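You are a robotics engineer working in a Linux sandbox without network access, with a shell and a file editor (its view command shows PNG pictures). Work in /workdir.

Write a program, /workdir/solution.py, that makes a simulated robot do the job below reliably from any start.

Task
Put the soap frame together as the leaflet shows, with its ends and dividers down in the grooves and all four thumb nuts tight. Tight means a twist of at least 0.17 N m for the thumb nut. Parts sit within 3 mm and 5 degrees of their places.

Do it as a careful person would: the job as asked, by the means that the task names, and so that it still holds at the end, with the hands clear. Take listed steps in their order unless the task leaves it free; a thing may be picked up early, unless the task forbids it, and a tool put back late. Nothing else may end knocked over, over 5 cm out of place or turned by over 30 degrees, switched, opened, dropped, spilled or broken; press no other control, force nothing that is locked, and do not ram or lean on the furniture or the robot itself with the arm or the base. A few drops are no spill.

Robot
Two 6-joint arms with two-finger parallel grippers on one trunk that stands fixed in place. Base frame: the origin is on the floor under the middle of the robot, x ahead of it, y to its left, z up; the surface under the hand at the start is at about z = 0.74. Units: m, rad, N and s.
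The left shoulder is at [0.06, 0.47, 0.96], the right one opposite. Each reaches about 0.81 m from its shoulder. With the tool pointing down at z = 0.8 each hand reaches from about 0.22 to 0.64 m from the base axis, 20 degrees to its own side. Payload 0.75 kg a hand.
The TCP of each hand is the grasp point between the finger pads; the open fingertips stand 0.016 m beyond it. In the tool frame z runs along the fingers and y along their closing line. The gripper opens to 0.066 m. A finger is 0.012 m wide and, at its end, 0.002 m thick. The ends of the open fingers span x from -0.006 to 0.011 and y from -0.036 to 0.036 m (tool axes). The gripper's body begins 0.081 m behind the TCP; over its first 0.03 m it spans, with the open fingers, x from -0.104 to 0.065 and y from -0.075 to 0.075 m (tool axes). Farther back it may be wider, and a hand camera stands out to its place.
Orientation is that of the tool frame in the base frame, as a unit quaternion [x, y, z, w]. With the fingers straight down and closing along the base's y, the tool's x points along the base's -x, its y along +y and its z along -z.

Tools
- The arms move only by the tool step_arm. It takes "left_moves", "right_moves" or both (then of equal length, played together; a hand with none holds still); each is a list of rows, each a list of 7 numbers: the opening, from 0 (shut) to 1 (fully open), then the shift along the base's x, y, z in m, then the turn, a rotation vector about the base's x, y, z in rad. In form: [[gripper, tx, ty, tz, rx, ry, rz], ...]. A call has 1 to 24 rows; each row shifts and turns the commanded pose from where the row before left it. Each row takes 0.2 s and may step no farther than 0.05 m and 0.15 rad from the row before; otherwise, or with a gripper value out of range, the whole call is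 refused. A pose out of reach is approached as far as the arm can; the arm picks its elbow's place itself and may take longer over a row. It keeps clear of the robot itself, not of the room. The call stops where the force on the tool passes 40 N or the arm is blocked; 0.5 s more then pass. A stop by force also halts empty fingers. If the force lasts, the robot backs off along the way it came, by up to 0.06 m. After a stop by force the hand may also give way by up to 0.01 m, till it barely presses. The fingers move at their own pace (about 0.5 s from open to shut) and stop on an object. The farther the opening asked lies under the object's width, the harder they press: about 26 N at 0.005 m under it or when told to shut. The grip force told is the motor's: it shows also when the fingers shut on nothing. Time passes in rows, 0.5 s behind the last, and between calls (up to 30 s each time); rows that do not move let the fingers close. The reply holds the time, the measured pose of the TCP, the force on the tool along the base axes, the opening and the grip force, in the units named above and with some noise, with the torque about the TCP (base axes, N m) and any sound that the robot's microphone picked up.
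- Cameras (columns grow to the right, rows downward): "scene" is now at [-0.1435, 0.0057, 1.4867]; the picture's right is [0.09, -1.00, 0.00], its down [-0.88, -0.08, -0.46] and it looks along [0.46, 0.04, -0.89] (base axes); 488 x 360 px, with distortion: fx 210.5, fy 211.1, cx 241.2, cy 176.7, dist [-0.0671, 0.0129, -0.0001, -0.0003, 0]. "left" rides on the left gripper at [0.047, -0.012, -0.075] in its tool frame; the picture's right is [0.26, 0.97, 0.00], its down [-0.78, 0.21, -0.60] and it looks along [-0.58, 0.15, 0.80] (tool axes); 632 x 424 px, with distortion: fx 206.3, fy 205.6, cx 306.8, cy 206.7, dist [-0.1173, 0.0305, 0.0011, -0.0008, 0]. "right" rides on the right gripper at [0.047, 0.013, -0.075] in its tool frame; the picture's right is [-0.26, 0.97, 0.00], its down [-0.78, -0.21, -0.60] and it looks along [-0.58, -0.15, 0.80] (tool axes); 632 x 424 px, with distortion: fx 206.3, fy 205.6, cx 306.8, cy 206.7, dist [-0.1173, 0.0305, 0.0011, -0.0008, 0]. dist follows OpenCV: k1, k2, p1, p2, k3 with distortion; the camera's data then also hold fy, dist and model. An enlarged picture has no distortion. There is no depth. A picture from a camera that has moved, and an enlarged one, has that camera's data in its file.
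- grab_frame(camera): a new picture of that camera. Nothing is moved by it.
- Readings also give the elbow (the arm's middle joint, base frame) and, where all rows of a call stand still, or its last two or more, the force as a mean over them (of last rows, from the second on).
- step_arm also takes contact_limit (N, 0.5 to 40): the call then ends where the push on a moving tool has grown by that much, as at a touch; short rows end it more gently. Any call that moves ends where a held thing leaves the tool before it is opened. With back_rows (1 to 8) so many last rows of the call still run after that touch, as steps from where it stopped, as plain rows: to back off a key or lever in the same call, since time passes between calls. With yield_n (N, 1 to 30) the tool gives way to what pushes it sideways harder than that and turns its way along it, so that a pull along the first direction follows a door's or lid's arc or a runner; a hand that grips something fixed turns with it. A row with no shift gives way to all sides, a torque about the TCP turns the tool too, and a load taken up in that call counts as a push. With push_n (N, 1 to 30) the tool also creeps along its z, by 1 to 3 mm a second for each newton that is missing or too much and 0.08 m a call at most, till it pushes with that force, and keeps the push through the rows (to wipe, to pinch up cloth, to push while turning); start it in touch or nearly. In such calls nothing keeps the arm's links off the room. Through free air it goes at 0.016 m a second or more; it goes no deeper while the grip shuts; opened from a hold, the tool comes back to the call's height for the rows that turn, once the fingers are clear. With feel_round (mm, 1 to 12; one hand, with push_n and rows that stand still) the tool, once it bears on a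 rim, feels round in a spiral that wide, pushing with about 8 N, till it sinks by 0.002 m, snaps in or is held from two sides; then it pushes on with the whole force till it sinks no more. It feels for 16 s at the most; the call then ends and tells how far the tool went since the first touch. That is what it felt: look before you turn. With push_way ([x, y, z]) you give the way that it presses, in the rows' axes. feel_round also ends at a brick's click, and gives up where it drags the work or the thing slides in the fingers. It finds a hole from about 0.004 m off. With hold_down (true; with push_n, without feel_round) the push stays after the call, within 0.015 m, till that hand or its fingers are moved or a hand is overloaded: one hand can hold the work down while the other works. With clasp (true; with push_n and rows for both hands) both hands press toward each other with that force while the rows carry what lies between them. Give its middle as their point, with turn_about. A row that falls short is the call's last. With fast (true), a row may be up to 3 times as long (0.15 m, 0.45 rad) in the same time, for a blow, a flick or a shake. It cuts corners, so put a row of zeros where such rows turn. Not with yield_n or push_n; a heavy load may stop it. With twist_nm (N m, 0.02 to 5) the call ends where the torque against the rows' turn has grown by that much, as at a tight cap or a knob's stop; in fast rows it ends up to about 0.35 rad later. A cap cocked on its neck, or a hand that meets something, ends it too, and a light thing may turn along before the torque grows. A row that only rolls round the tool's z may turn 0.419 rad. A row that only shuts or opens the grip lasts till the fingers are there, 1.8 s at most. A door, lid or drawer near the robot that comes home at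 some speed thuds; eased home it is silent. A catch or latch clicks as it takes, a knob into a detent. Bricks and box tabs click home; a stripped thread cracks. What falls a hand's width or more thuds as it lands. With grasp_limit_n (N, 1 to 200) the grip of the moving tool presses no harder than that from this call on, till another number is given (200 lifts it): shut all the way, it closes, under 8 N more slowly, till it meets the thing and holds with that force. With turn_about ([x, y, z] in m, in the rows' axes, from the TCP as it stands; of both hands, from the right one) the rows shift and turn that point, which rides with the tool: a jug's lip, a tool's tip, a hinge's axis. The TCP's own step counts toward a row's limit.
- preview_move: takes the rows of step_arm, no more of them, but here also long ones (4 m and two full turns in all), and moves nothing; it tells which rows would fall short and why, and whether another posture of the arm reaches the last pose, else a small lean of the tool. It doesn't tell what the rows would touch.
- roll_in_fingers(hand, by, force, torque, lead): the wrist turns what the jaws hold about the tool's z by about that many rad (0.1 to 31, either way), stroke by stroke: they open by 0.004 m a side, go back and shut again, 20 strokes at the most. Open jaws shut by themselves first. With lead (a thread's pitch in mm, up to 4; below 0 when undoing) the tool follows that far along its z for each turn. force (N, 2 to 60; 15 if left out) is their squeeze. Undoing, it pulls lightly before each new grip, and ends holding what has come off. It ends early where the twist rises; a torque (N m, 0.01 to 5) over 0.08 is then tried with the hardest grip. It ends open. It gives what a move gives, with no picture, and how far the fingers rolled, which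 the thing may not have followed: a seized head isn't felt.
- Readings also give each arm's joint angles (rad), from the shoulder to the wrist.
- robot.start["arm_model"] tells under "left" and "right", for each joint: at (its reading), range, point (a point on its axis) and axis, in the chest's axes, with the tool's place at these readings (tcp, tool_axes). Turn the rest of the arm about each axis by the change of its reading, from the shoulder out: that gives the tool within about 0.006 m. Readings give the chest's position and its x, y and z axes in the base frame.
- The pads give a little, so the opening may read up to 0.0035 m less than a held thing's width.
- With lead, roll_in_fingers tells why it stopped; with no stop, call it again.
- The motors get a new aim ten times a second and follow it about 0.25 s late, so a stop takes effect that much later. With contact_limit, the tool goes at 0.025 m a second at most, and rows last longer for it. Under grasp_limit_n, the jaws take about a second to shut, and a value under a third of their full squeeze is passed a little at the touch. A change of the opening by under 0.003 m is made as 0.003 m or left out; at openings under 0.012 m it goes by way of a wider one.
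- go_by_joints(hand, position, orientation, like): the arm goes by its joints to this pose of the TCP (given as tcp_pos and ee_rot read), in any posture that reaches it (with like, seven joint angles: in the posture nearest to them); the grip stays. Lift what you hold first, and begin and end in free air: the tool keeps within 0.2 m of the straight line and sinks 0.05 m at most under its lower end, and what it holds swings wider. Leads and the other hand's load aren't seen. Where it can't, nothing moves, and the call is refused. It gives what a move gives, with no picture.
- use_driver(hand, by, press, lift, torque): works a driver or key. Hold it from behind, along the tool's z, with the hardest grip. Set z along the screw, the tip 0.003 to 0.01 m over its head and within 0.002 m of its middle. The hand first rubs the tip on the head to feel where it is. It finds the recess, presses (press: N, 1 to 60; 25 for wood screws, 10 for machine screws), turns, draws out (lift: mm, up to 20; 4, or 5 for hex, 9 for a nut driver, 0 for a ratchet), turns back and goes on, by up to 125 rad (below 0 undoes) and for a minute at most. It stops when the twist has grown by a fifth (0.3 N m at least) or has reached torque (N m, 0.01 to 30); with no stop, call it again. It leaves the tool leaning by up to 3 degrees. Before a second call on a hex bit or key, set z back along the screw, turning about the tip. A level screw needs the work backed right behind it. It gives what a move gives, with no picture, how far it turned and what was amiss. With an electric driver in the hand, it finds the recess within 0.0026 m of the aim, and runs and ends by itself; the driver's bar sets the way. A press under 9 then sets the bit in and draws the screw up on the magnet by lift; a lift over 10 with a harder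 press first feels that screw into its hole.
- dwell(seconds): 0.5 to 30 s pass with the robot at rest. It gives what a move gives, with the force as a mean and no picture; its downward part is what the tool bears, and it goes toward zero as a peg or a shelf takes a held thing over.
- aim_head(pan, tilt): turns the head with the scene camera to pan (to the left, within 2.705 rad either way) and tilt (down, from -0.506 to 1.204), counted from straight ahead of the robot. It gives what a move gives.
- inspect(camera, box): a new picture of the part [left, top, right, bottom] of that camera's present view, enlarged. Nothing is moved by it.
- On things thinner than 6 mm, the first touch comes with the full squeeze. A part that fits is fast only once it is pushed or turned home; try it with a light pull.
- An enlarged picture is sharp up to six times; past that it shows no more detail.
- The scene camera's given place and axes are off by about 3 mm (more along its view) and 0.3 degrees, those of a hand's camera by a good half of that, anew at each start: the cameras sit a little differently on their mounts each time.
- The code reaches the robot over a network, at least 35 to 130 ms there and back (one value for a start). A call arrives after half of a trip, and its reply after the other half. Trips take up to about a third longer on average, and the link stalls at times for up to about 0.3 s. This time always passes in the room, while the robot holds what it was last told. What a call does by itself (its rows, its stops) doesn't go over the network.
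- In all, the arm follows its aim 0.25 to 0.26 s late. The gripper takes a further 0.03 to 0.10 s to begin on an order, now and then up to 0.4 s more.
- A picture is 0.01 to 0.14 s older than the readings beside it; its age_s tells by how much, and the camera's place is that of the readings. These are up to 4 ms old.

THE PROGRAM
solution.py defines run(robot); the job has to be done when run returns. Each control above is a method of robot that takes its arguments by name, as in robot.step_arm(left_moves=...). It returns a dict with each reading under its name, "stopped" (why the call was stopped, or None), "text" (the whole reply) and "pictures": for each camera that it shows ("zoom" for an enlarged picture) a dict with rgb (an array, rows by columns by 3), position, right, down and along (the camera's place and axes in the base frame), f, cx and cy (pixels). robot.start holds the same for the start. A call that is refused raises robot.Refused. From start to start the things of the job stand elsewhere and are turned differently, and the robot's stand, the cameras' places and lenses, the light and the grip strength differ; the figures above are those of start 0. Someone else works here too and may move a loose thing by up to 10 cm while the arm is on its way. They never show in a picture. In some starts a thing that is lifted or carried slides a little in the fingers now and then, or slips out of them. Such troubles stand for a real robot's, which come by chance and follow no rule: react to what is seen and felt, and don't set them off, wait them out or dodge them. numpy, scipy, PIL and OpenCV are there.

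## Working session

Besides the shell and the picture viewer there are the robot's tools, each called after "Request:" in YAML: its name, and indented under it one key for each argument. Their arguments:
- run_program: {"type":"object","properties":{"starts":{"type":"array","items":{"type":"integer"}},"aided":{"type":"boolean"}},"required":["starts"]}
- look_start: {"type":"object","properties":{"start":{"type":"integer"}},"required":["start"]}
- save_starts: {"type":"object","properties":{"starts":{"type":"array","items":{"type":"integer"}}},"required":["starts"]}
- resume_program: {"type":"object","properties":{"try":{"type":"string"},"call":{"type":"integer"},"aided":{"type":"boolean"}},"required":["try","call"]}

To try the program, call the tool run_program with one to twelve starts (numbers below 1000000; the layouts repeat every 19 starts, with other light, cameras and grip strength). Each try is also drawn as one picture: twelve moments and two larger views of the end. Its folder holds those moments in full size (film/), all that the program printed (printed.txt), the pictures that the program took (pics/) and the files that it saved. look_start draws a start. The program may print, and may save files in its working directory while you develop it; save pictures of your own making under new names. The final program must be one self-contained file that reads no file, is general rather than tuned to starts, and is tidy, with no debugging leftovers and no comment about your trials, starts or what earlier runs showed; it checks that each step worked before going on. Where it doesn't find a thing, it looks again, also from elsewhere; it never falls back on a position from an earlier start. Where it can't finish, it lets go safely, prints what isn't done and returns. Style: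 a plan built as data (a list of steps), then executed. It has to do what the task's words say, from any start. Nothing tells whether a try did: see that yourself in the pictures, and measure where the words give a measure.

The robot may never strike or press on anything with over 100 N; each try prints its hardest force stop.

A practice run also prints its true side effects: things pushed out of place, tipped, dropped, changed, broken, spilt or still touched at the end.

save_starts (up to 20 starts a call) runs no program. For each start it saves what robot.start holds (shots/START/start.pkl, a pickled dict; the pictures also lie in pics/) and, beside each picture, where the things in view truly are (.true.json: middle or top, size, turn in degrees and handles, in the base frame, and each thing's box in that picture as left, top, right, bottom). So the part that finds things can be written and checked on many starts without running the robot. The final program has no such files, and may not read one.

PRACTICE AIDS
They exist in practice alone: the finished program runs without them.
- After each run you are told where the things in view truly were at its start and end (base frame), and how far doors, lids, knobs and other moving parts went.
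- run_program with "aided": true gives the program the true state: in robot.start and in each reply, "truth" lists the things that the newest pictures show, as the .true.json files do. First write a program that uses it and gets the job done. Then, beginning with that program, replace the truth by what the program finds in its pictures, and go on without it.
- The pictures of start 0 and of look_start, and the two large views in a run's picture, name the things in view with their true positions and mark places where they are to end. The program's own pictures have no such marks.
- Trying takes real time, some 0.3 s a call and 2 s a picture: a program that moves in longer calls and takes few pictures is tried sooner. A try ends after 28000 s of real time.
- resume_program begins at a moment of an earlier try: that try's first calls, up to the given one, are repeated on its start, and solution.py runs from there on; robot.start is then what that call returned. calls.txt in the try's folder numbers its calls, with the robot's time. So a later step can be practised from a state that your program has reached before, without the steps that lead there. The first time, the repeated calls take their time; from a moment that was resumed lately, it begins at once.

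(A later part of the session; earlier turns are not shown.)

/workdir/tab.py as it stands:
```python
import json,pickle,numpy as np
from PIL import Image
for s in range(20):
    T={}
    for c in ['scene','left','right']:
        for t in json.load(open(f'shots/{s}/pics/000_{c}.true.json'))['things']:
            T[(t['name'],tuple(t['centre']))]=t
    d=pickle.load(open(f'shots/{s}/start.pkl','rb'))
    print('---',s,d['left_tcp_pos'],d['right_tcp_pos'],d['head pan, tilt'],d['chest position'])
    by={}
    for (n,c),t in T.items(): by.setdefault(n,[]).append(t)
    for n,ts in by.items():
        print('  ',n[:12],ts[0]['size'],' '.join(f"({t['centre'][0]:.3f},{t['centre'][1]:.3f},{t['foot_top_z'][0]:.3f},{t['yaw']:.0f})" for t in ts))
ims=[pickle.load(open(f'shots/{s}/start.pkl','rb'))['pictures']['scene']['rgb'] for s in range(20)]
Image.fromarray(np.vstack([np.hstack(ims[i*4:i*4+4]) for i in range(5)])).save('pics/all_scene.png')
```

Request:
run_program:
  starts: [0]
  aided: true

```text
start 0: the program ran to its end; ended at 5 s after 11 calls; force stops 0; side effects: none; picture: runs/003_start0/film.png
truly, at the start (base frame, m): studded frame base middle [0.429, 0.133, 0.795], turned 165.0 degrees; grooved side middle [0.367, 0.494, 0.779], turned 115.0 degrees; grooved side middle [0.512, 0.455, 0.779], turned -90.0 degrees; end board middle [0.343, -0.011, 0.779], turned -90.0 degrees; end board middle [0.343, -0.057, 0.779], turned -90.0 degrees; divider middle [0.343, -0.103, 0.779], turned -90.0 degrees; divider middle [0.343, -0.149, 0.779], turned -90.0 degrees; divider middle [0.343, -0.195, 0.779], turned -90.0 degrees; thumb nut middle [0.532, -0.2, 0.757], turned -163.0 degrees; thumb nut middle [0.57, -0.094, 0.757], turned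 151.0 degrees; thumb nut middle [0.419, -0.24, 0.757], turned -116.0 degrees; thumb nut middle [0.268, -0.073, 0.757], turned -89.0 degrees; soap frame work board middle [0.422, 0.174, 0.751], turned -90.0 degrees
truly, at the end (base frame, m): studded frame base middle [0.429, 0.133, 0.795], turned 165.0 degrees; grooved side middle [0.367, 0.494, 0.779], turned 115.0 degrees; grooved side middle [0.512, 0.455, 0.779], turned -90.0 degrees; end board middle [0.343, -0.011, 0.779], turned -90.0 degrees; end board middle [0.343, -0.057, 0.779], turned -90.0 degrees; divider middle [0.343, -0.103, 0.779], turned -90.0 degrees; divider middle [0.343, -0.149, 0.779], turned -90.0 degrees; divider middle [0.343, -0.195, 0.779], turned -90.0 degrees; thumb nut middle [0.532, -0.2, 0.757], turned -163.0 degrees; thumb nut middle [0.419, -0.24, 0.757], turned -116.0 degrees; thumb nut middle [0.268, -0.073, 0.757], turned -89.0 degrees
head pan, tilt', 'truth', 'pictures']) dict_keys([])
taken
4.01 times; it has an f, cx and cy of its own {'position': array([-0.1273,  0.0122,  1.5079]), 'right': array([ 0.1511, -0.9885,  0.    ]), 'down': array([-0.7081, -0.1082, -0.6977]), 'along': array([ 0.6897,  0.1054, -0.7164]), 'f': 843.1, 'cx': 240.5, 'cy': 332.8, 'age_s': 0.036, 'rgb': (360, 488, 3)}
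8.05 times; it has an f, cx and cy of its own {'position': array([-0.1273,  0.0122,  1.5079]), 'right': array([ 0.1511, -0.9885,  0.    ]), 'down': array([-0.7081, -0.1082, -0.6977]), 'along': array([ 0.6897,  0.1054, -0.7164]), 'f': 1694.8, 'cx': 392.3, 'cy': 590.0, 'age_s': 0.02, 'rgb': (360, 488, 3)}
7.88 times; it has an f, cx and cy of its own {'position': array([-0.1273,  0.0122,  1.5079]), 'right': array([ 0.1511, -0.9885,  0.    ]), 'down': array([-0.7081, -0.1082, -0.6977]), 'along': array([ 0.6897,  0.1054, -0.7163]), 'f': 1657.8, 'cx': 78.0, 'cy': 553.6, 'age_s': 0.023, 'rgb': (360, 488, 3)}
8.08 times; it has an f, cx and cy of its own {'position': array([-0.1273,  0.0122,  1.5079]), 'right': array([ 0.1511, -0.9885,  0.    ]), 'down': array([-0.7081, -0.1082, -0.6977]), 'along': array([ 0.6897,  0.1054, -0.7163]), 'f': 1700.1, 'cx': 400.1, 'cy': 396.2, 'age_s': 0.04, 'rgb': (360, 488, 3)}
7.95 times; it has an f, cx and cy of its own {'position': array([-0.1273,  0.0122,  1.5079]), 'right': array([ 0.1511, -0.9885,  0.    ]), 'down': array([-0.7081, -0.1082, -0.6977]), 'along': array([ 0.6897,  0.1054, -0.7163]), 'f': 1674.5, 'cx': 92.9, 'cy': 365.3, 'age_s': 0.043, 'rgb': (360, 488, 3)}
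6.06 times; it has an f, cx and cy of its own {'position': array([-0.1273,  0.0122,  1.5079]), 'right': array([ 0.1511, -0.9885,  0.    ]), 'down': array([-0.7081, -0.1082, -0.6977]), 'along': array([ 0.6897,  0.1054, -0.7163]), 'f': 1275.5, 'cx': 294.1, 'cy': 52.9, 'age_s': 0.037, 'rgb': (360, 488, 3)}
5.89 times; it has an f, cx and cy of its own {'position': array([-0.1273,  0.0122,  1.5079]), 'right': array([ 0.1511, -0.9885,  0.    ]), 'down': array([-0.7081, -0.1082, -0.6977]), 'along': array([ 0.6897,  0.1054, -0.7163]), 'f': 1240.7, 'cx': 731.3, 'cy': 108.4, 'age_s': 0.03, 'rgb': (360, 488, 3)}
5.96 times; it has an f, cx and cy of its own {'position': array([-0.1273,  0.0122,  1.5079]), 'right': array([ 0.1511, -0.9885,  0.    ]), 'down': array([-0.7081, -0.1082, -0.6977]), 'along': array([ 0.6897,  0.1054, -0.7163]), 'f': 1254.4, 'cx': -64.3, 'cy': -73.0, 'age_s': 0.023, 'rgb': (360, 488, 3)}
```

```bash
cd /workdir; ls runs/003_start0 runs/003_start0/*/; head -c 6000 runs/003_start0/printed.txt | cut -c1-900; cat runs/003_start0/calls.txt | cut -c1-200
cat > mont.py <<'E'
import sys,numpy as np
from PIL import Image
def mont(files,cols,out,scale=1):
    ims=[Image.open(f).convert('RGB') if isinstance(f,str) else Image.fromarray(f) for f in files]
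    w=max(i.width for i in ims);h=max(i.height for i in ims)
    rows=(len(ims)+cols-1)//cols
    M=Image.new('RGB',(w*cols,h*rows))
    for k,i in enumerate(ims): M.paste(i,((k%cols)*w,(k//cols)*h))
    if scale!=1: M=M.resize((int(M.width*scale),int(M.height*scale)),Image.LANCZOS)
    M.save(out)
if __name__=='__main__':
    mont(sys.argv[4:],int(sys.argv[2]),sys.argv[1],float(sys.argv[3]))
E
python3 mont.py pics/m.png 2 1.5 $(ls runs/003_start0/pics/*zoom*.png | sed -n 2,5p); python3 mont.py pics/m2.png 2 1.5 $(ls runs/003_start0/pics/*zoom*.png | sed -n '1p;6,8p')
```

```text
runs/003_start0:
calls.txt
film
film.png
pics
printed.txt
solution.py

runs/003_start0/film/:
00_0s.png
01_0s.png
02_0s.png
03_4s.png
04_4s.png
05_4s.png
06_4s.png
07_4s.png
08_4s.png
09_5s.png
10_5s.png
11_5s.png

runs/003_start0/pics/:
000_left.json
000_left.png
000_right.json
000_right.png
000_scene.json
000_scene.png
003_scene.json
003_scene.png
004_zoom.json
004_zoom.png
005_zoom.json
005_zoom.png
006_zoom.json
006_zoom.png
007_zoom.json
007_zoom.png
008_zoom.json
008_zoom.png
009_zoom.json
009_zoom.png
010_zoom.json
010_zoom.png
011_zoom.json
011_zoom.png
dict_keys(['stopped', 'text', 'time_s', 'left_tcp_pos', 'left_ee_rot', 'left_contact_force', 'left_wrist_torque', 'left_width', 'left_finger_force', 'left_joint angles', 'left_elbow', 'right_tcp_pos', 'right_ee_rot', 'right_contact_force', 'right_wrist_torque', 'right_width', 'right_finger_force', 'right_joint angles', 'right_elbow', 'chest position', 'chest axes', 'head pan, tilt', 'truth', 'pictures', 'arm_model'])
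[{'name': 'studded frame base', 'centre': [0.429, 0.133, 0.795], 'size': [0.27, 0.13, 0.093], 'yaw': 165.0, 'tilt': 0, 'foot_top_z': [0.749, 0.842]}, {'name': 'grooved side', 'centre': [0.367, 0.494, 0.779], 'size': [0.26, 0.018, 0.06], 'yaw': 115.0, 'tilt': 0, 'foot_top_z': [0.749, 0.809]}, {'name': 'grooved side', 'centre': [0.512, 0.455, 0.779], 'size': [0.26, 0.018, 0.06], 'yaw': -90.0, 'tilt': 0, 'foot_top_z': [0.749, 0.809]}, {'name': 'end board', 'centre': [0.343, -0.011, 0.779], 'size': [0.009, 0.078, 0.06], 'yaw': -90.0, 'tilt': 0, 'foot_top_z': [0.749, 0.809]}, {'name': 'end board', 'centre': [0.343, -0.057, 0.779], 'size': [0.009, 0.078, 0.06], 'yaw': -90.0, 'tilt': 0, 'foot_top_z': [0.749, 0.809]}, {'name': 'divider', 'centre': [0.343, -0.103, 0.779], 'size': [0.004, 0.078, 0.06], 'yaw': -90.0, 'tilt': 0, 'foot_top_z': [0.749, 0.809]}, {'name': 'divider', 'centre': [0.343, -0
time_s: 3.0
left_tcp_pos: [0.2472, 0.6156, 1.0524]
left_ee_rot: [0.002, 1.0, -0.007, -0.008]
left_contact_force: [-4.6, -3.5, -3.2]
left_wrist_torque: [-0.16, 0.31, -0.01]
left_width: 0.0661
left_finger_force: 0.1
left_joint angles: [-0.661, -0.387, 0.0, 1.986, 0.0, 1.566, -0.665]
left_elbow: [0.014, 0.434, 1.2599]
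right_tcp_pos: [0.2495, -0.548, 1.0533]
right_ee_rot: [-0.001, 1.0, 0.004, -0.003]
right_contact_force: [-5.6, 1.6, -6.0]
right_wrist_torque: [-0.12, -0.21, 0.0]
right_width: 0.0661
right_finger_force: 0.0
right_joint angles: [-0.396, -0.506, 0.0, 2.07, 0.005, 1.587, -0.398]
right_elbow: [-0.026, -0.434, 1.251]
left joints allow a turn about the tool's z of: [2.269, -3.665]
right joints allow a turn about the tool's z of: [3.316, -2.618]
chest position: [-0.0, -0.0001, 0.9599]
chest axes: [[1.0, 0.0, 0.0], [0.0, 1.0, 0.0], [0.0, 0.0, 1.0]]
head pan, tilt: [0.091, 1.091]
dict_keys(['stopped', 'text', 'time_s', 'left_tcp_pos', 'left_ee_rot', 'left_contact_force', 'left_wrist_torque', 'left_width', 'left_finger_force', 'left_joint angles', 'left_elbow', 'right_tcp_pos', 'right_ee_rot', 'right_contact_force', 'right_wrist_torque', 'right_width', 'right_finger_force', 'right_joint angles', 'right_elbow', "left joints allow a turn about the tool's z of", "right joints allow a turn about the tool's z of", 'chest position', 'chest axes', 'head pan, tilt', 'truth', 'pictures']) dict_keys([])
time_s: 4.2
left_tcp_pos: [0.2476, 0.6164, 1.0526]
left_ee_rot: [0.002, 1.0, -0.007, -0.008]
left_contact_force: [-4.6, -4.5, -3.4]
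left_wrist_torque: [-0.11, 0.29, 0.05]
left_width: 0.0661
left_finger_force: 0.1
left_joint angles: [-0.663, -0.386, 0.0, 1.983, 0.0, 1.566, -0.668]
left_elbow: [0.015, 0.435, 1.2601]
right_tcp_pos: [0.2493, -0.5481, 1.0536]
right_ee_rot: [-0.002, 1.0, 0.004, -0.004]
right_contact_force: [-5.7, 3.0, -6.1]
right_wrist_torque: [-0.03, -0.31, -0.02]
right_width: 0.0661
right_finger_force: 0.1
right_joint angles: [-0.396, -0.506, 0.0, 2.07, 0.005, 1.588, -0.4]
right_elbow: [-0.026, -0.434, 1.251]
chest position: [-0.0, -0.0001, 0.9599]
chest axes: [[1.0, 0.0, 0.0], [0.0, 1.0, 0.0], [0.0, 0.0, 1.0]]
head pan, tilt: [0.152, 0.799]
dict_keys(['stopped', 'text', 'time_s', 'left_tcp_pos', 'left_ee_rot', 'left_contact_force', 'left_wrist_torque', 'left_width', 'left_finger_force', 'left_joint angles', 'left_elbow', 'right_tcp_pos', 'right_ee_rot', 'right_contact_force', 'right_wrist_torque', 'right_width', 'right_finger_force', 'right_joint angles', 'right_elbow', 'chest position', 'chest axes', 'head pan, tilt', 'truth', 'pictures']) dict_keys([])
taken
4.01 times; it has an f, cx and cy of its own {'position': array([-0.1273,  0.0122,  1.5079]), 'right': array([ 0.1511, -0.9885,  0.    ]), 'down': array([-0.7081, -0.1082, -0.6977]), 'along': array([ 0.6897,  0.1054, -0.7164]), 'f': 843.1, 'cx': 240.5, 'cy': 332.8, 'age_s': 0.036, 'rgb': (360, 488, 3)}
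8.05 times; it has an f, cx and cy of its own {'position': array([-0.1273,  0.0122,  1.5079]), 'right': array([ 0.1511, -0.9885,  0.    ]), 'down': array([-0.7081, -0.1082, -0.6977]), 'along': array([ 0.6897,  0.1054, -0.7164]), 'f': 1694.8, 'cx': 392.3, 'cy': 590.0, 'age_s': 0.02, 'rgb': (360, 488, 3)}
7.88 times; it has an f, cx and cy of its own {'position': array([-0.1273,  0.0122,  1.5079]), 'right': array([ 0.1511, -0.9885,  0.    ]), 'down': array([-0.7081, -0.1082, -0.6977]), 'along': array([ 0.6897,  0.1054, -0.7163]), 'f': 1657.8, 'cx': 78.0, 'cy': 553.6, 'age_s': 0.023, 'rgb': (360, 488, 3)}
8.08 times; it has an f, cx and cy of its own {'position': array([-0.1273,  0.0122,  1.5079]), 'right': array([ 0.1511, -0.9885,  0.    ]), 'down': array([-0.7081, -0.1082, -0.6977]), 'along': 
1 3.0 s step_arm
2 4.2 s aim_head
3 4.3 s grab_frame
4 4.4 s inspect
5 4.4 s inspect
6 4.5 s inspect
7 4.5 s inspect
8 4.6 s inspect
9 4.7 s inspect
10 4.7 s inspect
11 4.8 s inspect
```

View /workdir/pics/m.png

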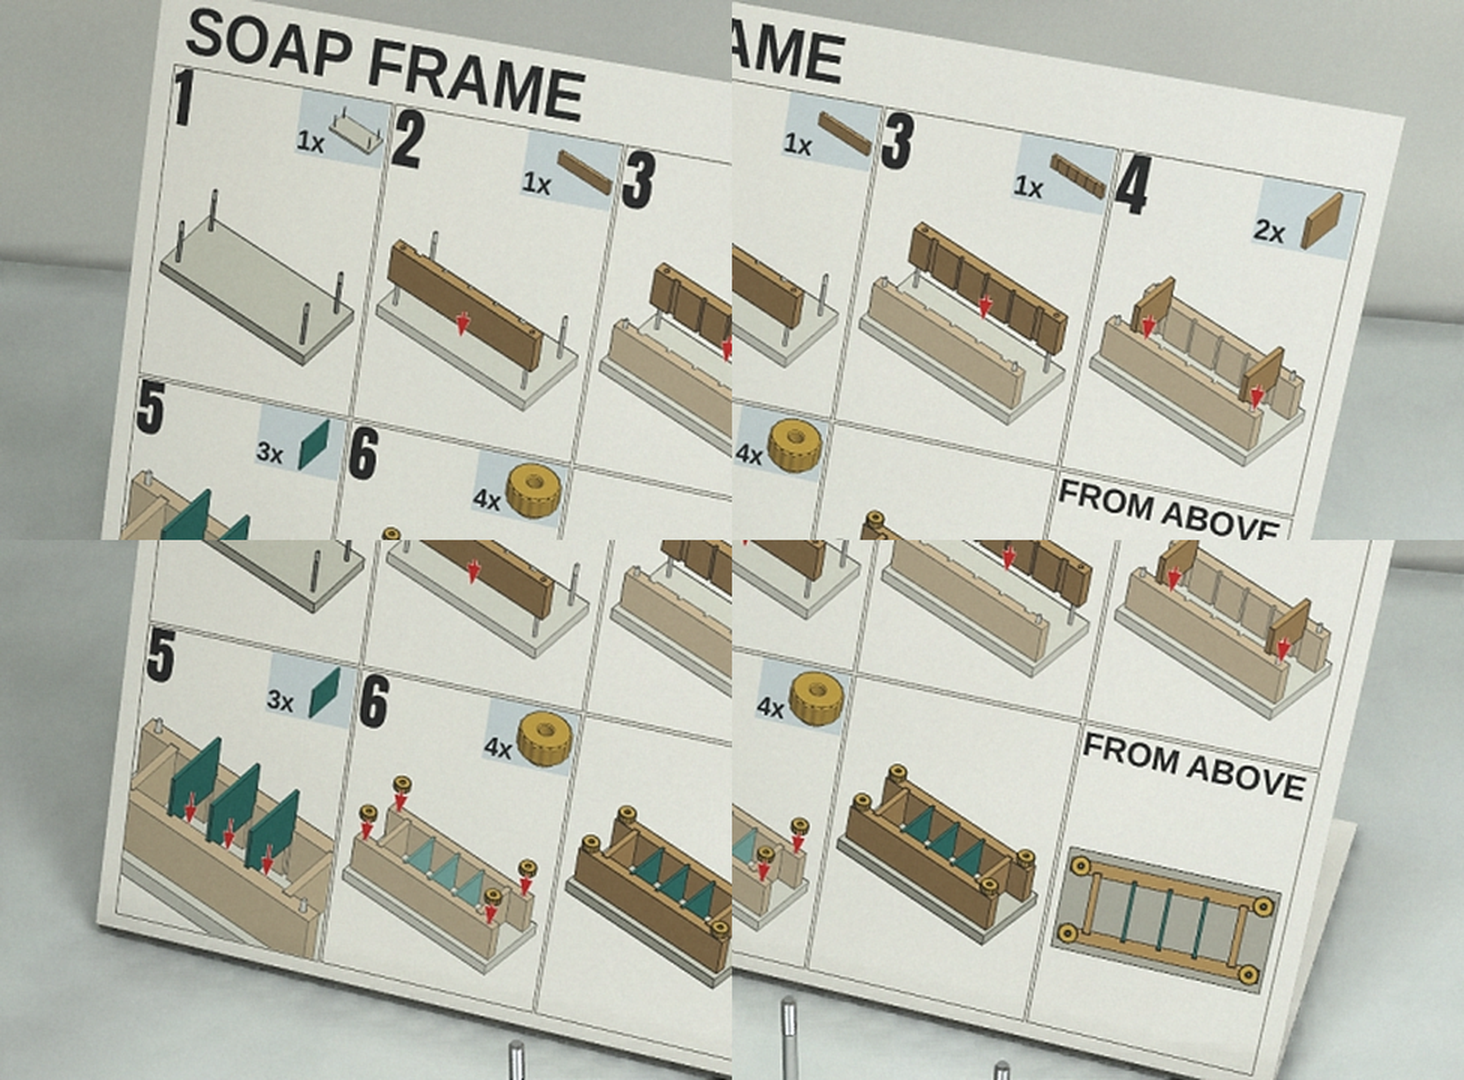

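View /workdir/pics/m2.png

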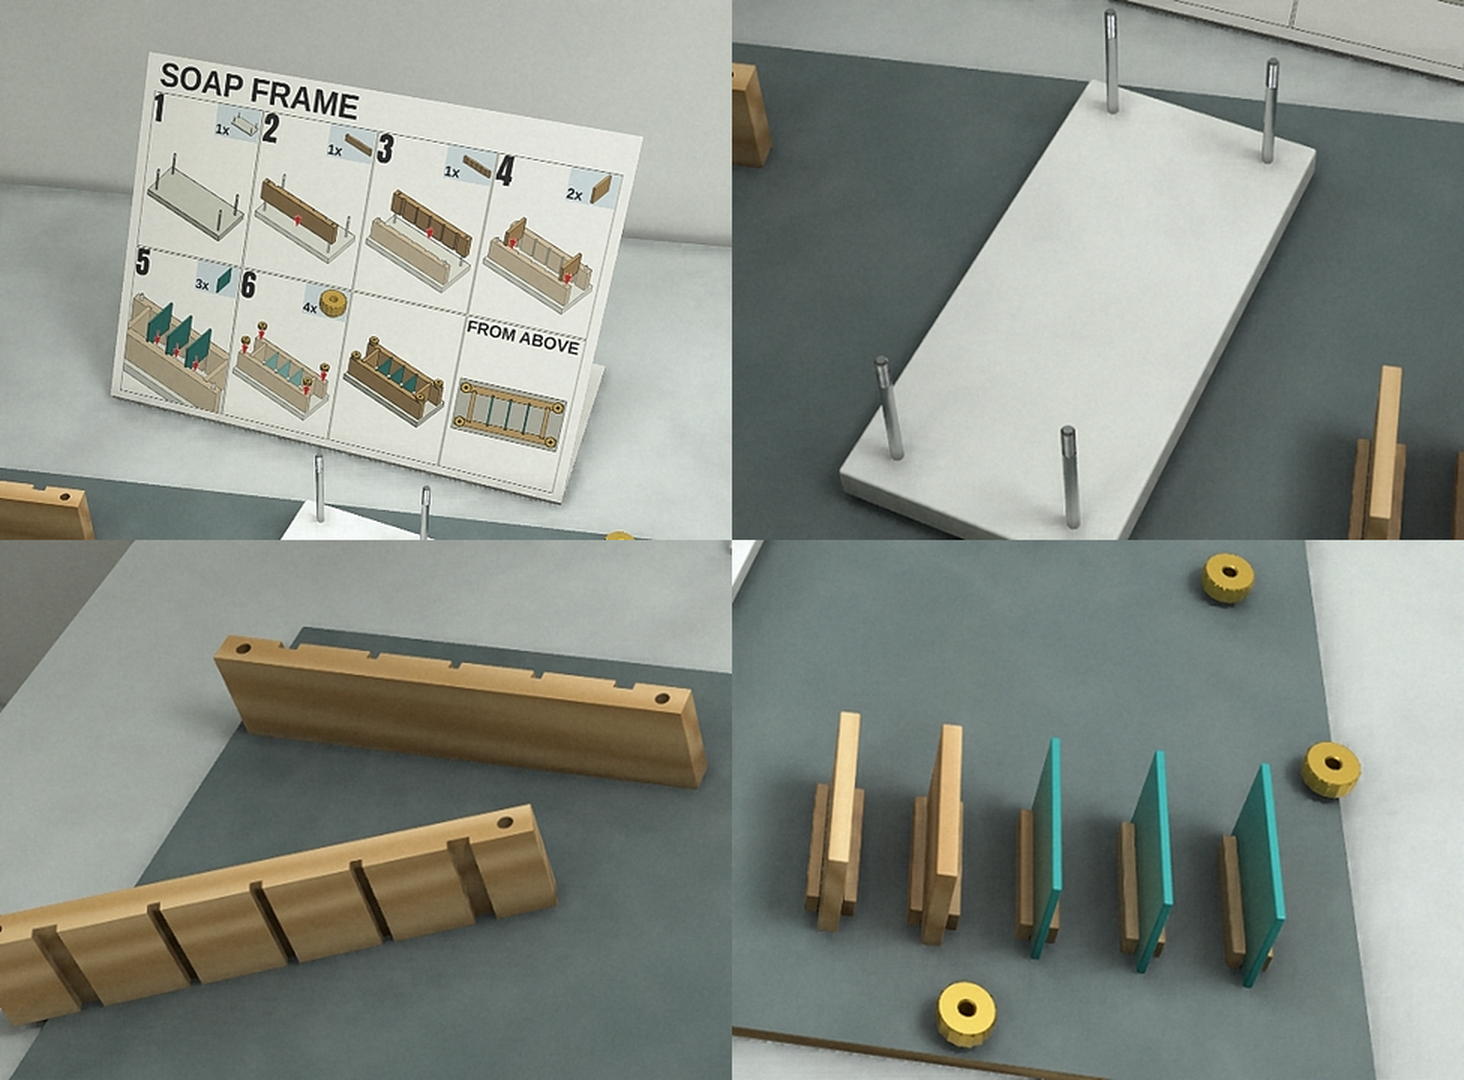

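```bash
cd /workdir; cat > solution.py <<'E'
import numpy as np, pickle, time, os
from scipy.spatial.transform import Rotation as Rot
LOG=[]
def run(robot):
    print(os.getcwd(), os.listdir('.'), os.cpu_count(), os.path.exists('/workdir/tab.py'))
    s=robot.start
    st={'r':s,'n':0}
    cmd={h:[np.array(s[h+'_tcp_pos']),Rot.from_quat(s[h+'_ee_rot'])] for h in ('left','right')}
    def call(name,tag='',**k):
        t=time.time()
        r=getattr(robot,name)(**k); st['n']+=1
        LOG.append((st['n'],name,tag,k,{a:b for a,b in r.items() if a!='pictures'},{h:(c[0].copy(),c[1].as_quat()) for h,c in cmd.items()},time.time()-t))
        if 'left_tcp_pos' in r: st['r']=r
        return r
    def down(yaw): return Rot.from_euler('z',yaw)*Rot.from_quat([0,1,0,0])
    def go(h,p,R,g=1,tag='',still=0):
        p=np.array(p,float); d=p-cmd[h][0]; w=(R*cmd[h][1].inv()).as_rotvec()
        n=int(max(1,np.ceil(np.linalg.norm(d)/0.03),np.ceil(np.linalg.norm(w)/0.12)))
        cmd[h]=[p,R]
        rows=[[g,*(d/n),*(w/n)]]*n+[[g,0,0,0,0,0,0]]*still
        while rows:
            r=call('step_arm',tag,**{h+'_moves':rows[:24]}); rows=rows[24:]
        return r
    def zoom(c,cam,p,w):
        d=np.array(p)-cam['position']; x=d@cam['right']/(d@cam['along']); y=d@cam['down']/(d@cam['along'])
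        r2=x*x+y*y; k=1+cam['dist'][0]*r2+cam['dist'][1]*r2*r2
        u,v=cam['cx']+cam['f']*x*k, cam['cy']+cam['fy']*y*k
        try: call('inspect',camera=c,box=[int(u-w/2),int(v-w*0.335),int(u+w/2),int(v+w*0.335)])
        except robot.Refused as e: print('ref',e)
    LOG.append((0,'start','',{},{a:b for a,b in s.items() if a!='pictures'},None,0))
    P=np.array([0.42,0.135,0.90]); R0=down(np.radians(75))
    go('right',[0.34,-0.3,1.0],down(0))
    go('left',P,R0,tag='go')
    call('grab_frame',camera='left')
    for i in range(3): go('left',P,R0,tag='zero')
    for ax in range(3):
        for sgn,n in ((1,5),(-1,10),(1,5)):
            for i in range(n):
                P=P.copy();P[ax]+=sgn*0.002
                go('left',P,R0,tag=f'step{ax}{sgn}')
                if i%5==4 or i%5==1: call('grab_frame',camera='left')
    for sgn,n in ((1,5),(-1,10),(1,5)):
        for i in range(n):
            R0=Rot.from_euler('z',sgn*0.005)*R0
            go('left',P,R0,tag=f'yaw{sgn}')
            if i%5==4 or i%5==1: call('grab_frame',camera='left')
    for yaw in (30,-15,-60,-105,-150):
        go('left',P,down(np.radians(yaw)),tag='yawbig'); call('grab_frame',camera='left')
    go('left',[0.51,0.455,0.90],down(np.radians(-90))); call('grab_frame',camera='left')
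    go('left',[0.51,0.455,0.85],down(np.radians(-90))); cam=call('grab_frame',camera='left')['pictures']['left']
    zoom('left',cam,[0.512,0.455,0.809],200)
    go('left',[0.51,0.32,0.85],down(np.radians(-90))); cam=call('grab_frame',camera='left')['pictures']['left']
    zoom('left',cam,[0.512,0.35,0.809],200)
    go('left',[0.51,0.32,0.9],down(np.radians(-90)),g=0,still=3); cam=call('grab_frame',camera='left')['pictures']['left']
    go('right',[0.343,-0.103,0.87],down(0)); cam=call('grab_frame',camera='right')['pictures']['right']
    zoom('right',cam,[0.57,-0.094,0.757],100)
    go('right',[0.44,-0.2,0.80],down(0)) if False else None
    go('right',[0.47,-0.2,0.87],down(0)); go('right',[0.47,-0.2,0.785],down(0)); cam=call('grab_frame',camera='right')['pictures']['right']
    zoom('right',cam,[0.532,-0.2,0.757],120)
    pickle.dump(LOG,open('log.pkl','wb'))
E
```

```text
(no output)
```

Request:
run_program:
  starts: [0]

```text
start 0: the program ran to its end; ended at 94 s after 145 calls; force stops 0; side effects: none; picture: runs/004_start0/film.png
truly, at the start (base frame, m): studded frame base middle [0.429, 0.133, 0.795], turned 165.0 degrees; grooved side middle [0.367, 0.494, 0.779], turned 115.0 degrees; grooved side middle [0.512, 0.455, 0.779], turned -90.0 degrees; end board middle [0.343, -0.011, 0.779], turned -90.0 degrees; end board middle [0.343, -0.057, 0.779], turned -90.0 degrees; divider middle [0.343, -0.103, 0.779], turned -90.0 degrees; divider middle [0.343, -0.149, 0.779], turned -90.0 degrees; divider middle [0.343, -0.195, 0.779], turned -90.0 degrees; thumb nut middle [0.532, -0.2, 0.757], turned -163.0 degrees; thumb nut middle [0.57, -0.094, 0.757], turned 151.0 degrees; thumb nut middle [0.419, -0.24, 0.757], turned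 -116.0 degrees; thumb nut middle [0.268, -0.073, 0.757], turned -89.0 degrees; soap frame work board middle [0.422, 0.174, 0.751], turned -90.0 degrees
truly, at the end (base frame, m): studded frame base middle [0.429, 0.133, 0.795], turned 165.0 degrees; grooved side middle [0.367, 0.494, 0.779], turned 115.0 degrees; grooved side middle [0.512, 0.455, 0.779], turned -90.0 degrees; end board middle [0.343, -0.011, 0.779], turned -90.0 degrees; end board middle [0.343, -0.057, 0.779], turned -90.0 degrees; divider middle [0.343, -0.103, 0.779], turned -90.0 degrees; divider middle [0.343, -0.149, 0.779], turned -90.0 degrees; divider middle [0.343, -0.195, 0.779], turned -90.0 degrees; thumb nut middle [0.532, -0.2, 0.757], turned -163.0 degrees; thumb nut middle [0.57, -0.094, 0.757], turned 151.0 degrees; thumb nut middle [0.419, -0.24, 0.757], turned -116.0 degrees; thumb nut middle [0.268, -0.073, 0.757], turned -89.0 degrees; soap frame work board middle [0.422, 0.174, 0.751], turned -90.0 degrees; soap frame leaflet middle [0.758, 0.142, 0.873], turned -100.0 degrees
/workdir/runs/004_start0 ['.link', 'solution.py', 'printed.txt', 'pics'] 2 True
```

```bash
cd /workdir; d=$(ls -d runs/*|tail -1); cat $d/printed.txt; ls $d $d/pics | tr '\n' ' '
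```

```text
/workdir/runs/004_start0 ['.link', 'solution.py', 'printed.txt', 'pics'] 2 True
runs/004_start0: calls.txt film film.png log.pkl pics printed.txt solution.py  runs/004_start0/pics: 000_left.json 000_left.png 000_right.json 000_right.png 000_scene.json 000_scene.png 003_left.json 003_left.png 010_left.json 010_left.png 015_left.json 015_left.png 018_left.json 018_left.png 022_left.json 022_left.png 026_left.json 026_left.png 030_left.json 030_left.png 033_left.json 033_left.png 038_left.json 038_left.png 041_left.json 041_left.png 045_left.json 045_left.png 049_left.json 049_left.png 053_left.json 053_left.png 056_left.json 056_left.png 061_left.json 061_left.png 064_left.json 064_left.png 069_left.json 069_left.png 072_left.json 072_left.png 076_left.json 076_left.png 080_left.json 080_left.png 084_left.json 084_left.png 087_left.json 087_left.png 092_left.json 092_left.png 095_left.json 095_left.png 099_left.json 099_left.png 103_left.json 103_left.png 107_left.json 107_left.png 110_left.json 110_left.png 115_left.json 115_left.png 118_left.json 118_left.png 123_left.json 123_left.png 126_left.json 126_left.png 130_left.json 130_left.png 133_left.json 133_left.png 135_left.json 135_left.png 137_left.json 137_left.png 140_left.json 140_left.png 142_left.json 142_left.png 145_left.json 145_left.png 147_left.json 147_left.png 148_zoom.json 148_zoom.png 150_left.json 150_left.png 151_zoom.json 151_zoom.png 153_left.json 153_left.png 156_right.json 156_right.png 157_zoom.json 157_zoom.png 160_right.json 160_right.png 161_zoom.json 161_zoom.png 
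```

```bash
cd /workdir; d=runs/004_start0; head -20 $d/calls.txt | tr '\n' ';'; python3 - <<'E'
import pickle,numpy as np
from scipy.spatial.transform import Rotation as Rot
np.set_printoptions(precision=1,suppress=True,linewidth=200)
L=pickle.load(open('/workdir/runs/004_start0/log.pkl','rb'))
for n,name,tag,k,r,c,t in L[1:]:
    if name=='step_arm' and 'left_moves' in k:
        e=(np.array(r['left_tcp_pos'])-c['left'][0])*1000
        w=np.degrees((Rot.from_quat(r['left_ee_rot'])*Rot.from_quat(c['left'][1]).inv()).as_rotvec())
        if n<60 or n>87 and n%2: print(n,tag,r['time_s'],e,w,r['left_joint angles'],r['left_contact_force'],round(t,2))
print([ (x[1],round(x[6],2)) for x in L[-8:]]); print(L[3][4])
E
python3 mont.py pics/m.png 2 1 $d/pics/{003_left,145_left,148_zoom,151_zoom,153_left,156_right,160_right,161_zoom}.png
```

```text
1 2.0 s step_arm;2 4.7 s step_arm;3 4.8 s grab_frame;4 5.6 s step_arm;5 6.4 s step_arm;6 7.2 s step_arm;7 7.9 s step_arm;8 8.7 s step_arm;9 8.9 s grab_frame;10 9.7 s step_arm;11 10.5 s step_arm;12 11.2 s step_arm;13 11.3 s grab_frame;14 12.1 s step_arm;15 12.8 s step_arm;16 12.9 s grab_frame;17 13.7 s step_arm;18 14.4 s step_arm;19 15.2 s step_arm;20 15.2 s grab_frame;2 go 4.7 [-3.9  2.8  0.1] [ 1.2  0.1 -0.3] [0.756, 0.532, 0.0, 1.339, -0.014, 1.286, 2.063] [-8.7, 8.2, 0.4] 1.4
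4 zero 5.6 [-3.7  2.6  0.2] [ 1.1  0.  -0.3] [0.756, 0.532, 0.0, 1.339, -0.014, 1.286, 2.063] [-8.5, 9.3, 1.1] 0.38
5 zero 6.4 [-3.7  2.6  0.2] [ 1.1  0.  -0.3] [0.756, 0.532, 0.0, 1.339, -0.014, 1.286, 2.063] [-9.3, 7.8, 0.3] 0.48
6 zero 7.2 [-3.7  2.6  0.2] [ 1.1  0.  -0.3] [0.756, 0.532, 0.0, 1.339, -0.014, 1.286, 2.063] [-9.0, 9.1, 1.6] 0.36
7 step01 7.9 [-4.   2.1  0. ] [ 1.1 -0.1 -0.3] [0.756, 0.536, 0.0, 1.332, -0.014, 1.286, 2.063] [-10.3, 8.2, 1.0] 0.37
8 step01 8.7 [-4.   1.2 -0.2] [ 1.  -0.1 -0.2] [0.754, 0.541, 0.0, 1.323, -0.014, 1.286, 2.063] [-9.2, 8.6, -1.6] 0.37
10 step01 9.7 [-3.9  0.8  0.2] [ 0.9 -0.2 -0.2] [0.75, 0.546, 0.0, 1.314, -0.014, 1.288, 2.061] [-10.3, 9.5, -2.5] 0.38
11 step01 10.5 [-3.8  0.7 -0.9] [ 0.9 -0.3 -0.2] [0.749, 0.553, 0.0, 1.306, -0.014, 1.292, 2.058] [-10.8, 9.6, -0.7] 0.36
12 step01 11.2 [-3.5  0.4 -1. ] [ 0.9 -0.3 -0.2] [0.745, 0.559, 0.0, 1.295, -0.014, 1.295, 2.054] [-10.1, 8.6, -1.2] 0.39
14 step0-1 12.1 [-1.5  0.4 -1. ] [ 0.9 -0.3 -0.2] [0.745, 0.559, 0.0, 1.295, -0.014, 1.295, 2.054] [1.4, -1.4, 2.1] 0.37
15 step0-1 12.8 [-0.5  1.6 -2.7] [ 1.1  0.  -0.2] [0.745, 0.559, 0.0, 1.3, -0.014, 1.293, 2.054] [4.6, -4.7, 2.6] 0.38
17 step0-1 13.7 [-0.7  2.1 -5.1] [ 1.3  0.3 -0.1] [0.747, 0.559, 0.0, 1.309, -0.014, 1.292, 2.058] [7.9, -7.1, 1.8] 0.35
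18 step0-1 14.4 [-1.3  2.9 -8.5] [ 1.7  0.6 -0.1] [0.75, 0.56, 0.0, 1.321, -0.014, 1.288, 2.061] [10.6, -10.3, -0.1] 0.35
19 step0-1 15.2 [ -1.7   3.1 -11. ] [ 1.9  0.7 -0.1] [0.752, 0.56, 0.0, 1.33, -0.014, 1.283, 2.065] [12.4, -12.2, -0.9] 0.36
21 step0-1 16.0 [ -1.8   3.1 -10.8] [ 1.9  0.7 -0.1] [0.756, 0.553, 0.0, 1.339, -0.014, 1.279, 2.066] [13.3, -11.4, -2.0] 0.36
22 step0-1 16.8 [ -1.3   2.4 -11. ] [ 1.9  0.7 -0.2] [0.759, 0.552, 0.0, 1.344, -0.014, 1.276, 2.07] [12.1, -11.3, -1.8] 0.38
24 step0-1 17.7 [ -1.3   2.7 -10.4] [ 1.8  0.7 -0.2] [0.761, 0.546, 0.0, 1.353, -0.014, 1.274, 2.072] [11.9, -12.1, -1.5] 0.35
25 step0-1 18.4 [ -1.1   2.1 -10.8] [ 1.8  0.7 -0.1] [0.764, 0.543, 0.0, 1.358, -0.014, 1.271, 2.075] [12.2, -12.2, -1.3] 0.37
26 step0-1 19.2 [ -1.2   1.8 -10.9] [ 1.8  0.7 -0.2] [0.768, 0.538, 0.0, 1.367, -0.014, 1.267, 2.079] [12.8, -11.2, -2.2] 0.34
28 step01 20.0 [ -3.3   1.9 -10.9] [ 1.8  0.7 -0.2] [0.768, 0.538, 0.0, 1.367, -0.014, 1.267, 2.079] [6.3, -5.5, -2.9] 0.37
29 step01 20.8 [ -4.2   2.  -10.1] [ 1.7  0.6 -0.2] [0.766, 0.538, 0.0, 1.363, -0.014, 1.267, 2.075] [-0.3, 0.4, -5.6] 0.37
31 step01 21.6 [-4.3  2.1 -8.6] [ 1.6  0.5 -0.1] [0.764, 0.538, 0.0, 1.358, -0.014, 1.269, 2.073] [-1.8, 2.0, -3.6] 0.37
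32 step01 22.4 [-4.3  1.5 -5.8] [ 1.4  0.2 -0.2] [0.761, 0.538, 0.0, 1.349, -0.014, 1.274, 2.072] [-4.4, 3.4, -2.7] 0.37
33 step01 23.1 [-3.7  0.9 -3.1] [ 1.1  0.  -0.2] [0.759, 0.538, 0.0, 1.34, -0.014, 1.278, 2.068] [-6.1, 8.0, -1.7] 0.44
35 step11 24.0 [-2.8  0.1 -3. ] [ 1.1  0.  -0.2] [0.756, 0.538, 0.0, 1.339, -0.014, 1.278, 2.066] [2.4, -1.6, -0.3] 0.34
36 step11 24.7 [-1.9 -0.1 -3.7] [ 1.2  0.1 -0.2] [0.752, 0.538, 0.0, 1.342, -0.014, 1.278, 2.061] [4.7, -5.2, 0.0] 0.38
38 step11 25.6 [-2.5 -0.  -5.8] [ 1.4  0.4 -0.2] [0.75, 0.538, 0.0, 1.349, -0.014, 1.276, 2.059] [9.7, -7.7, -0.5] 0.36
39 step11 26.3 [-3.4  0.5 -9. ] [ 1.7  0.6 -0.2] [0.747, 0.538, 0.0, 1.36, -0.014, 1.271, 2.058] [10.3, -10.5, -1.6] 0.33
40 step11 27.1 [ -3.1   0.2 -10.1] [ 1.6  0.7 -0.2] [0.744, 0.538, 0.0, 1.365, -0.014, 1.269, 2.054] [12.4, -11.4, -2.1] 0.36
42 step1-1 28.0 [ -3.    2.7 -10.3] [ 1.6  0.7 -0.2] [0.744, 0.538, 0.0, 1.367, -0.014, 1.269, 2.053] [5.6, -5.3, -3.9] 0.37
43 step1-1 28.7 [ -3.    4.7 -10.3] [ 1.8  0.7 -0.1] [0.744, 0.538, 0.0, 1.367, -0.014, 1.269, 2.054] [1.6, 0.7, -3.9] 0.42
45 step1-1 29.6 [-2.2  3.9 -7.5] [ 1.5  0.5 -0.1] [0.747, 0.538, 0.0, 1.356, -0.014, 1.271, 2.058] [-3.9, 1.7, -4.5] 0.36
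46 step1-1 30.3 [-2.4  2.7 -4.5] [ 1.2  0.1 -0.1] [0.752, 0.538, 0.0, 1.346, -0.014, 1.274, 2.061] [-5.7, 6.1, -2.0] 0.35
47 step1-1 31.1 [-2.6  3.4 -3.3] [ 1.2  0.1 -0.1] [0.754, 0.538, 0.0, 1.342, -0.014, 1.278, 2.065] [-6.6, 6.1, -2.8] 0.35
49 step1-1 31.9 [-1.9  3.  -0.1] [ 1.  -0.1 -0.1] [0.757, 0.538, 0.0, 1.332, -0.014, 1.283, 2.066] [-9.2, 9.6, -1.5] 0.38
50 step1-1 32.7 [-1.8  3.6  0. ] [ 0.9 -0.3 -0.1] [0.759, 0.539, 0.0, 1.325, -0.014, 1.285, 2.068] [-8.8, 9.2, -1.6] 0.37
52 step1-1 33.5 [-1.3  3.1  0.3] [ 0.9 -0.2 -0.1] [0.761, 0.546, 0.0, 1.312, -0.014, 1.29, 2.072] [-9.9, 10.1, -0.5] 0.38
53 step1-1 34.3 [-1.7  3.2  0.1] [ 0.9 -0.3 -0.1] [0.764, 0.55, 0.0, 1.307, -0.014, 1.292, 2.075] [-9.0, 10.8, 0.1] 0.41
54 step1-1 35.0 [-2.4  3.2 -0.1] [ 0.9 -0.3 -0.1] [0.768, 0.553, 0.0, 1.304, -0.014, 1.293, 2.079] [-10.2, 9.8, -1.2] 0.35
56 step11 35.9 [-2.4  1.2 -0.1] [ 0.9 -0.3 -0.1] [0.768, 0.553, 0.0, 1.304, -0.014, 1.293, 2.079] [-3.1, 3.4, 0.6] 0.36
57 step11 36.7 [-2.7 -0.1 -1. ] [ 1.  -0.1 -0.2] [0.768, 0.553, 0.0, 1.306, -0.014, 1.293, 2.077] [3.6, -4.2, 2.9] 0.4
59 step11 37.6 [-2.6  0.  -2.2] [ 1.1  0.  -0.2] [0.764, 0.553, 0.0, 1.309, -0.014, 1.292, 2.075] [5.9, -5.9, 1.9] 0.36
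89 step21 55.1 [-3.9  2.1 -9.1] [ 1.7  0.6 -0.2] [0.757, 0.552, 0.0, 1.339, -0.014, 1.279, 2.066] [-1.5, 2.0, -5.2] 0.35
91 yaw1 55.9 [-3.9  2.1 -9.1] [ 1.7  0.6 -0.2] [0.757, 0.552, 0.0, 1.339, -0.014, 1.279, 2.072] [2.4, -2.0, -4.1] 0.35
95 yaw1 58.3 [-3.8  2.1 -9.1] [ 1.6  0.5 -0. ] [0.757, 0.552, 0.0, 1.339, -0.014, 1.279, 2.089] [2.5, -2.4, -3.0] 0.34
99 yaw-1 60.6 [-3.8  2.1 -9.1] [1.6 0.5 0.2] [0.757, 0.552, 0.0, 1.339, -0.014, 1.279, 2.089] [-1.3, 0.4, -4.1] 0.33
101 yaw-1 61.5 [-3.8  2.2 -9.1] [1.6 0.5 0. ] [0.757, 0.552, 0.0, 1.339, -0.016, 1.279, 2.082] [-0.1, 0.9, -4.4] 0.37
103 yaw-1 63.0 [-3.7  2.1 -9.1] [1.7 0.4 0.2] [0.757, 0.552, 0.0, 1.339, -0.016, 1.279, 2.073] [4.7, -5.0, -1.9] 0.36
105 yaw-1 63.8 [-3.5  2.  -9.3] [1.6 0.4 0.2] [0.757, 0.552, 0.0, 1.339, -0.016, 1.278, 2.07] [9.5, -7.8, -0.5] 0.36
109 yaw-1 66.2 [-3.4  2.1 -9.2] [1.6 0.3 0.5] [0.757, 0.552, 0.0, 1.339, -0.016, 1.278, 2.059] [7.5, -7.8, -1.1] 0.35
113 yaw1 68.6 [-3.1  1.9 -9.3] [ 1.5  0.3 -0.2] [0.757, 0.552, 0.0, 1.339, -0.017, 1.274, 2.053] [0.4, -0.9, -3.6] 0.35
115 yaw1 69.4 [-3.8  1.9 -9.3] [ 1.6  0.5 -0.3] [0.757, 0.552, 0.0, 1.339, -0.014, 1.278, 2.056] [-1.3, 0.7, -4.5] 0.37
117 yaw1 70.9 [-3.8  1.9 -9.3] [ 1.6  0.5 -0.1] [0.757, 0.552, 0.0, 1.339, -0.014, 1.278, 2.068] [3.7, -2.4, -2.7] 0.37
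119 yawbig 72.9 [-2.7  1.  -9.6] [1.  0.5 0.3] [0.754, 0.552, 0.0, 1.34, -0.007, 1.269, 1.285] [10.8, -10.7, -1.9] 0.94
121 yawbig 75.0 [ -3.7   1.4 -10.6] [0.4 1.  0.3] [0.749, 0.55, 0.0, 1.346, 0.009, 1.264, 0.489] [12.8, -11.5, -2.3] 0.88
123 yawbig 77.0 [-3.   1.8 -6.9] [0.2 1.7 0.3] [0.744, 0.55, 0.0, 1.333, 0.019, 1.283, -0.307] [5.6, -5.2, -0.9] 0.92
125 yawbig 79.0 [-3.   1.7 -2. ] [0.4 2.1 0.2] [0.744, 0.548, 0.0, 1.318, 0.019, 1.307, -1.093] [-8.6, 6.9, -2.1] 0.9
127 yawbig 81.1 [-2.3  3.1  0. ] [1.1 2.  0.4] [0.745, 0.552, 0.0, 1.306, 0.007, 1.325, -1.869] [-10.0, 10.1, -1.7] 0.85
129  84.1 [-5.8  1.3 -0.5] [-0.6  1.6 -0. ] [0.026, 0.403, 0.0, 1.557, 0.01, 1.211, -1.55] [-9.9, 0.3, -1.2] 1.41
131  85.2 [-2.9  1.   4.4] [-0.7  1.4  0.2] [0.026, 0.473, 0.0, 1.604, 0.012, 1.086, -1.55] [0.9, 0.5, 4.9] 0.47
137  88.5 [ -5.5   1.  -11.8] [-0.   3.4 -0.3] [0.316, 0.513, 0.0, 1.414, 0.019, 1.272, -1.267] [1.1, -0.7, -7.6] 0.67
[('grab_frame', 0.38), ('step_arm', 0.99), ('grab_frame', 0.53), ('inspect', 0.31), ('step_arm', 0.88), ('step_arm', 0.56), ('grab_frame', 0.44), ('inspect', 0.33)]
{'stopped': None, 'text': 'taken', 'taken': ''}
```

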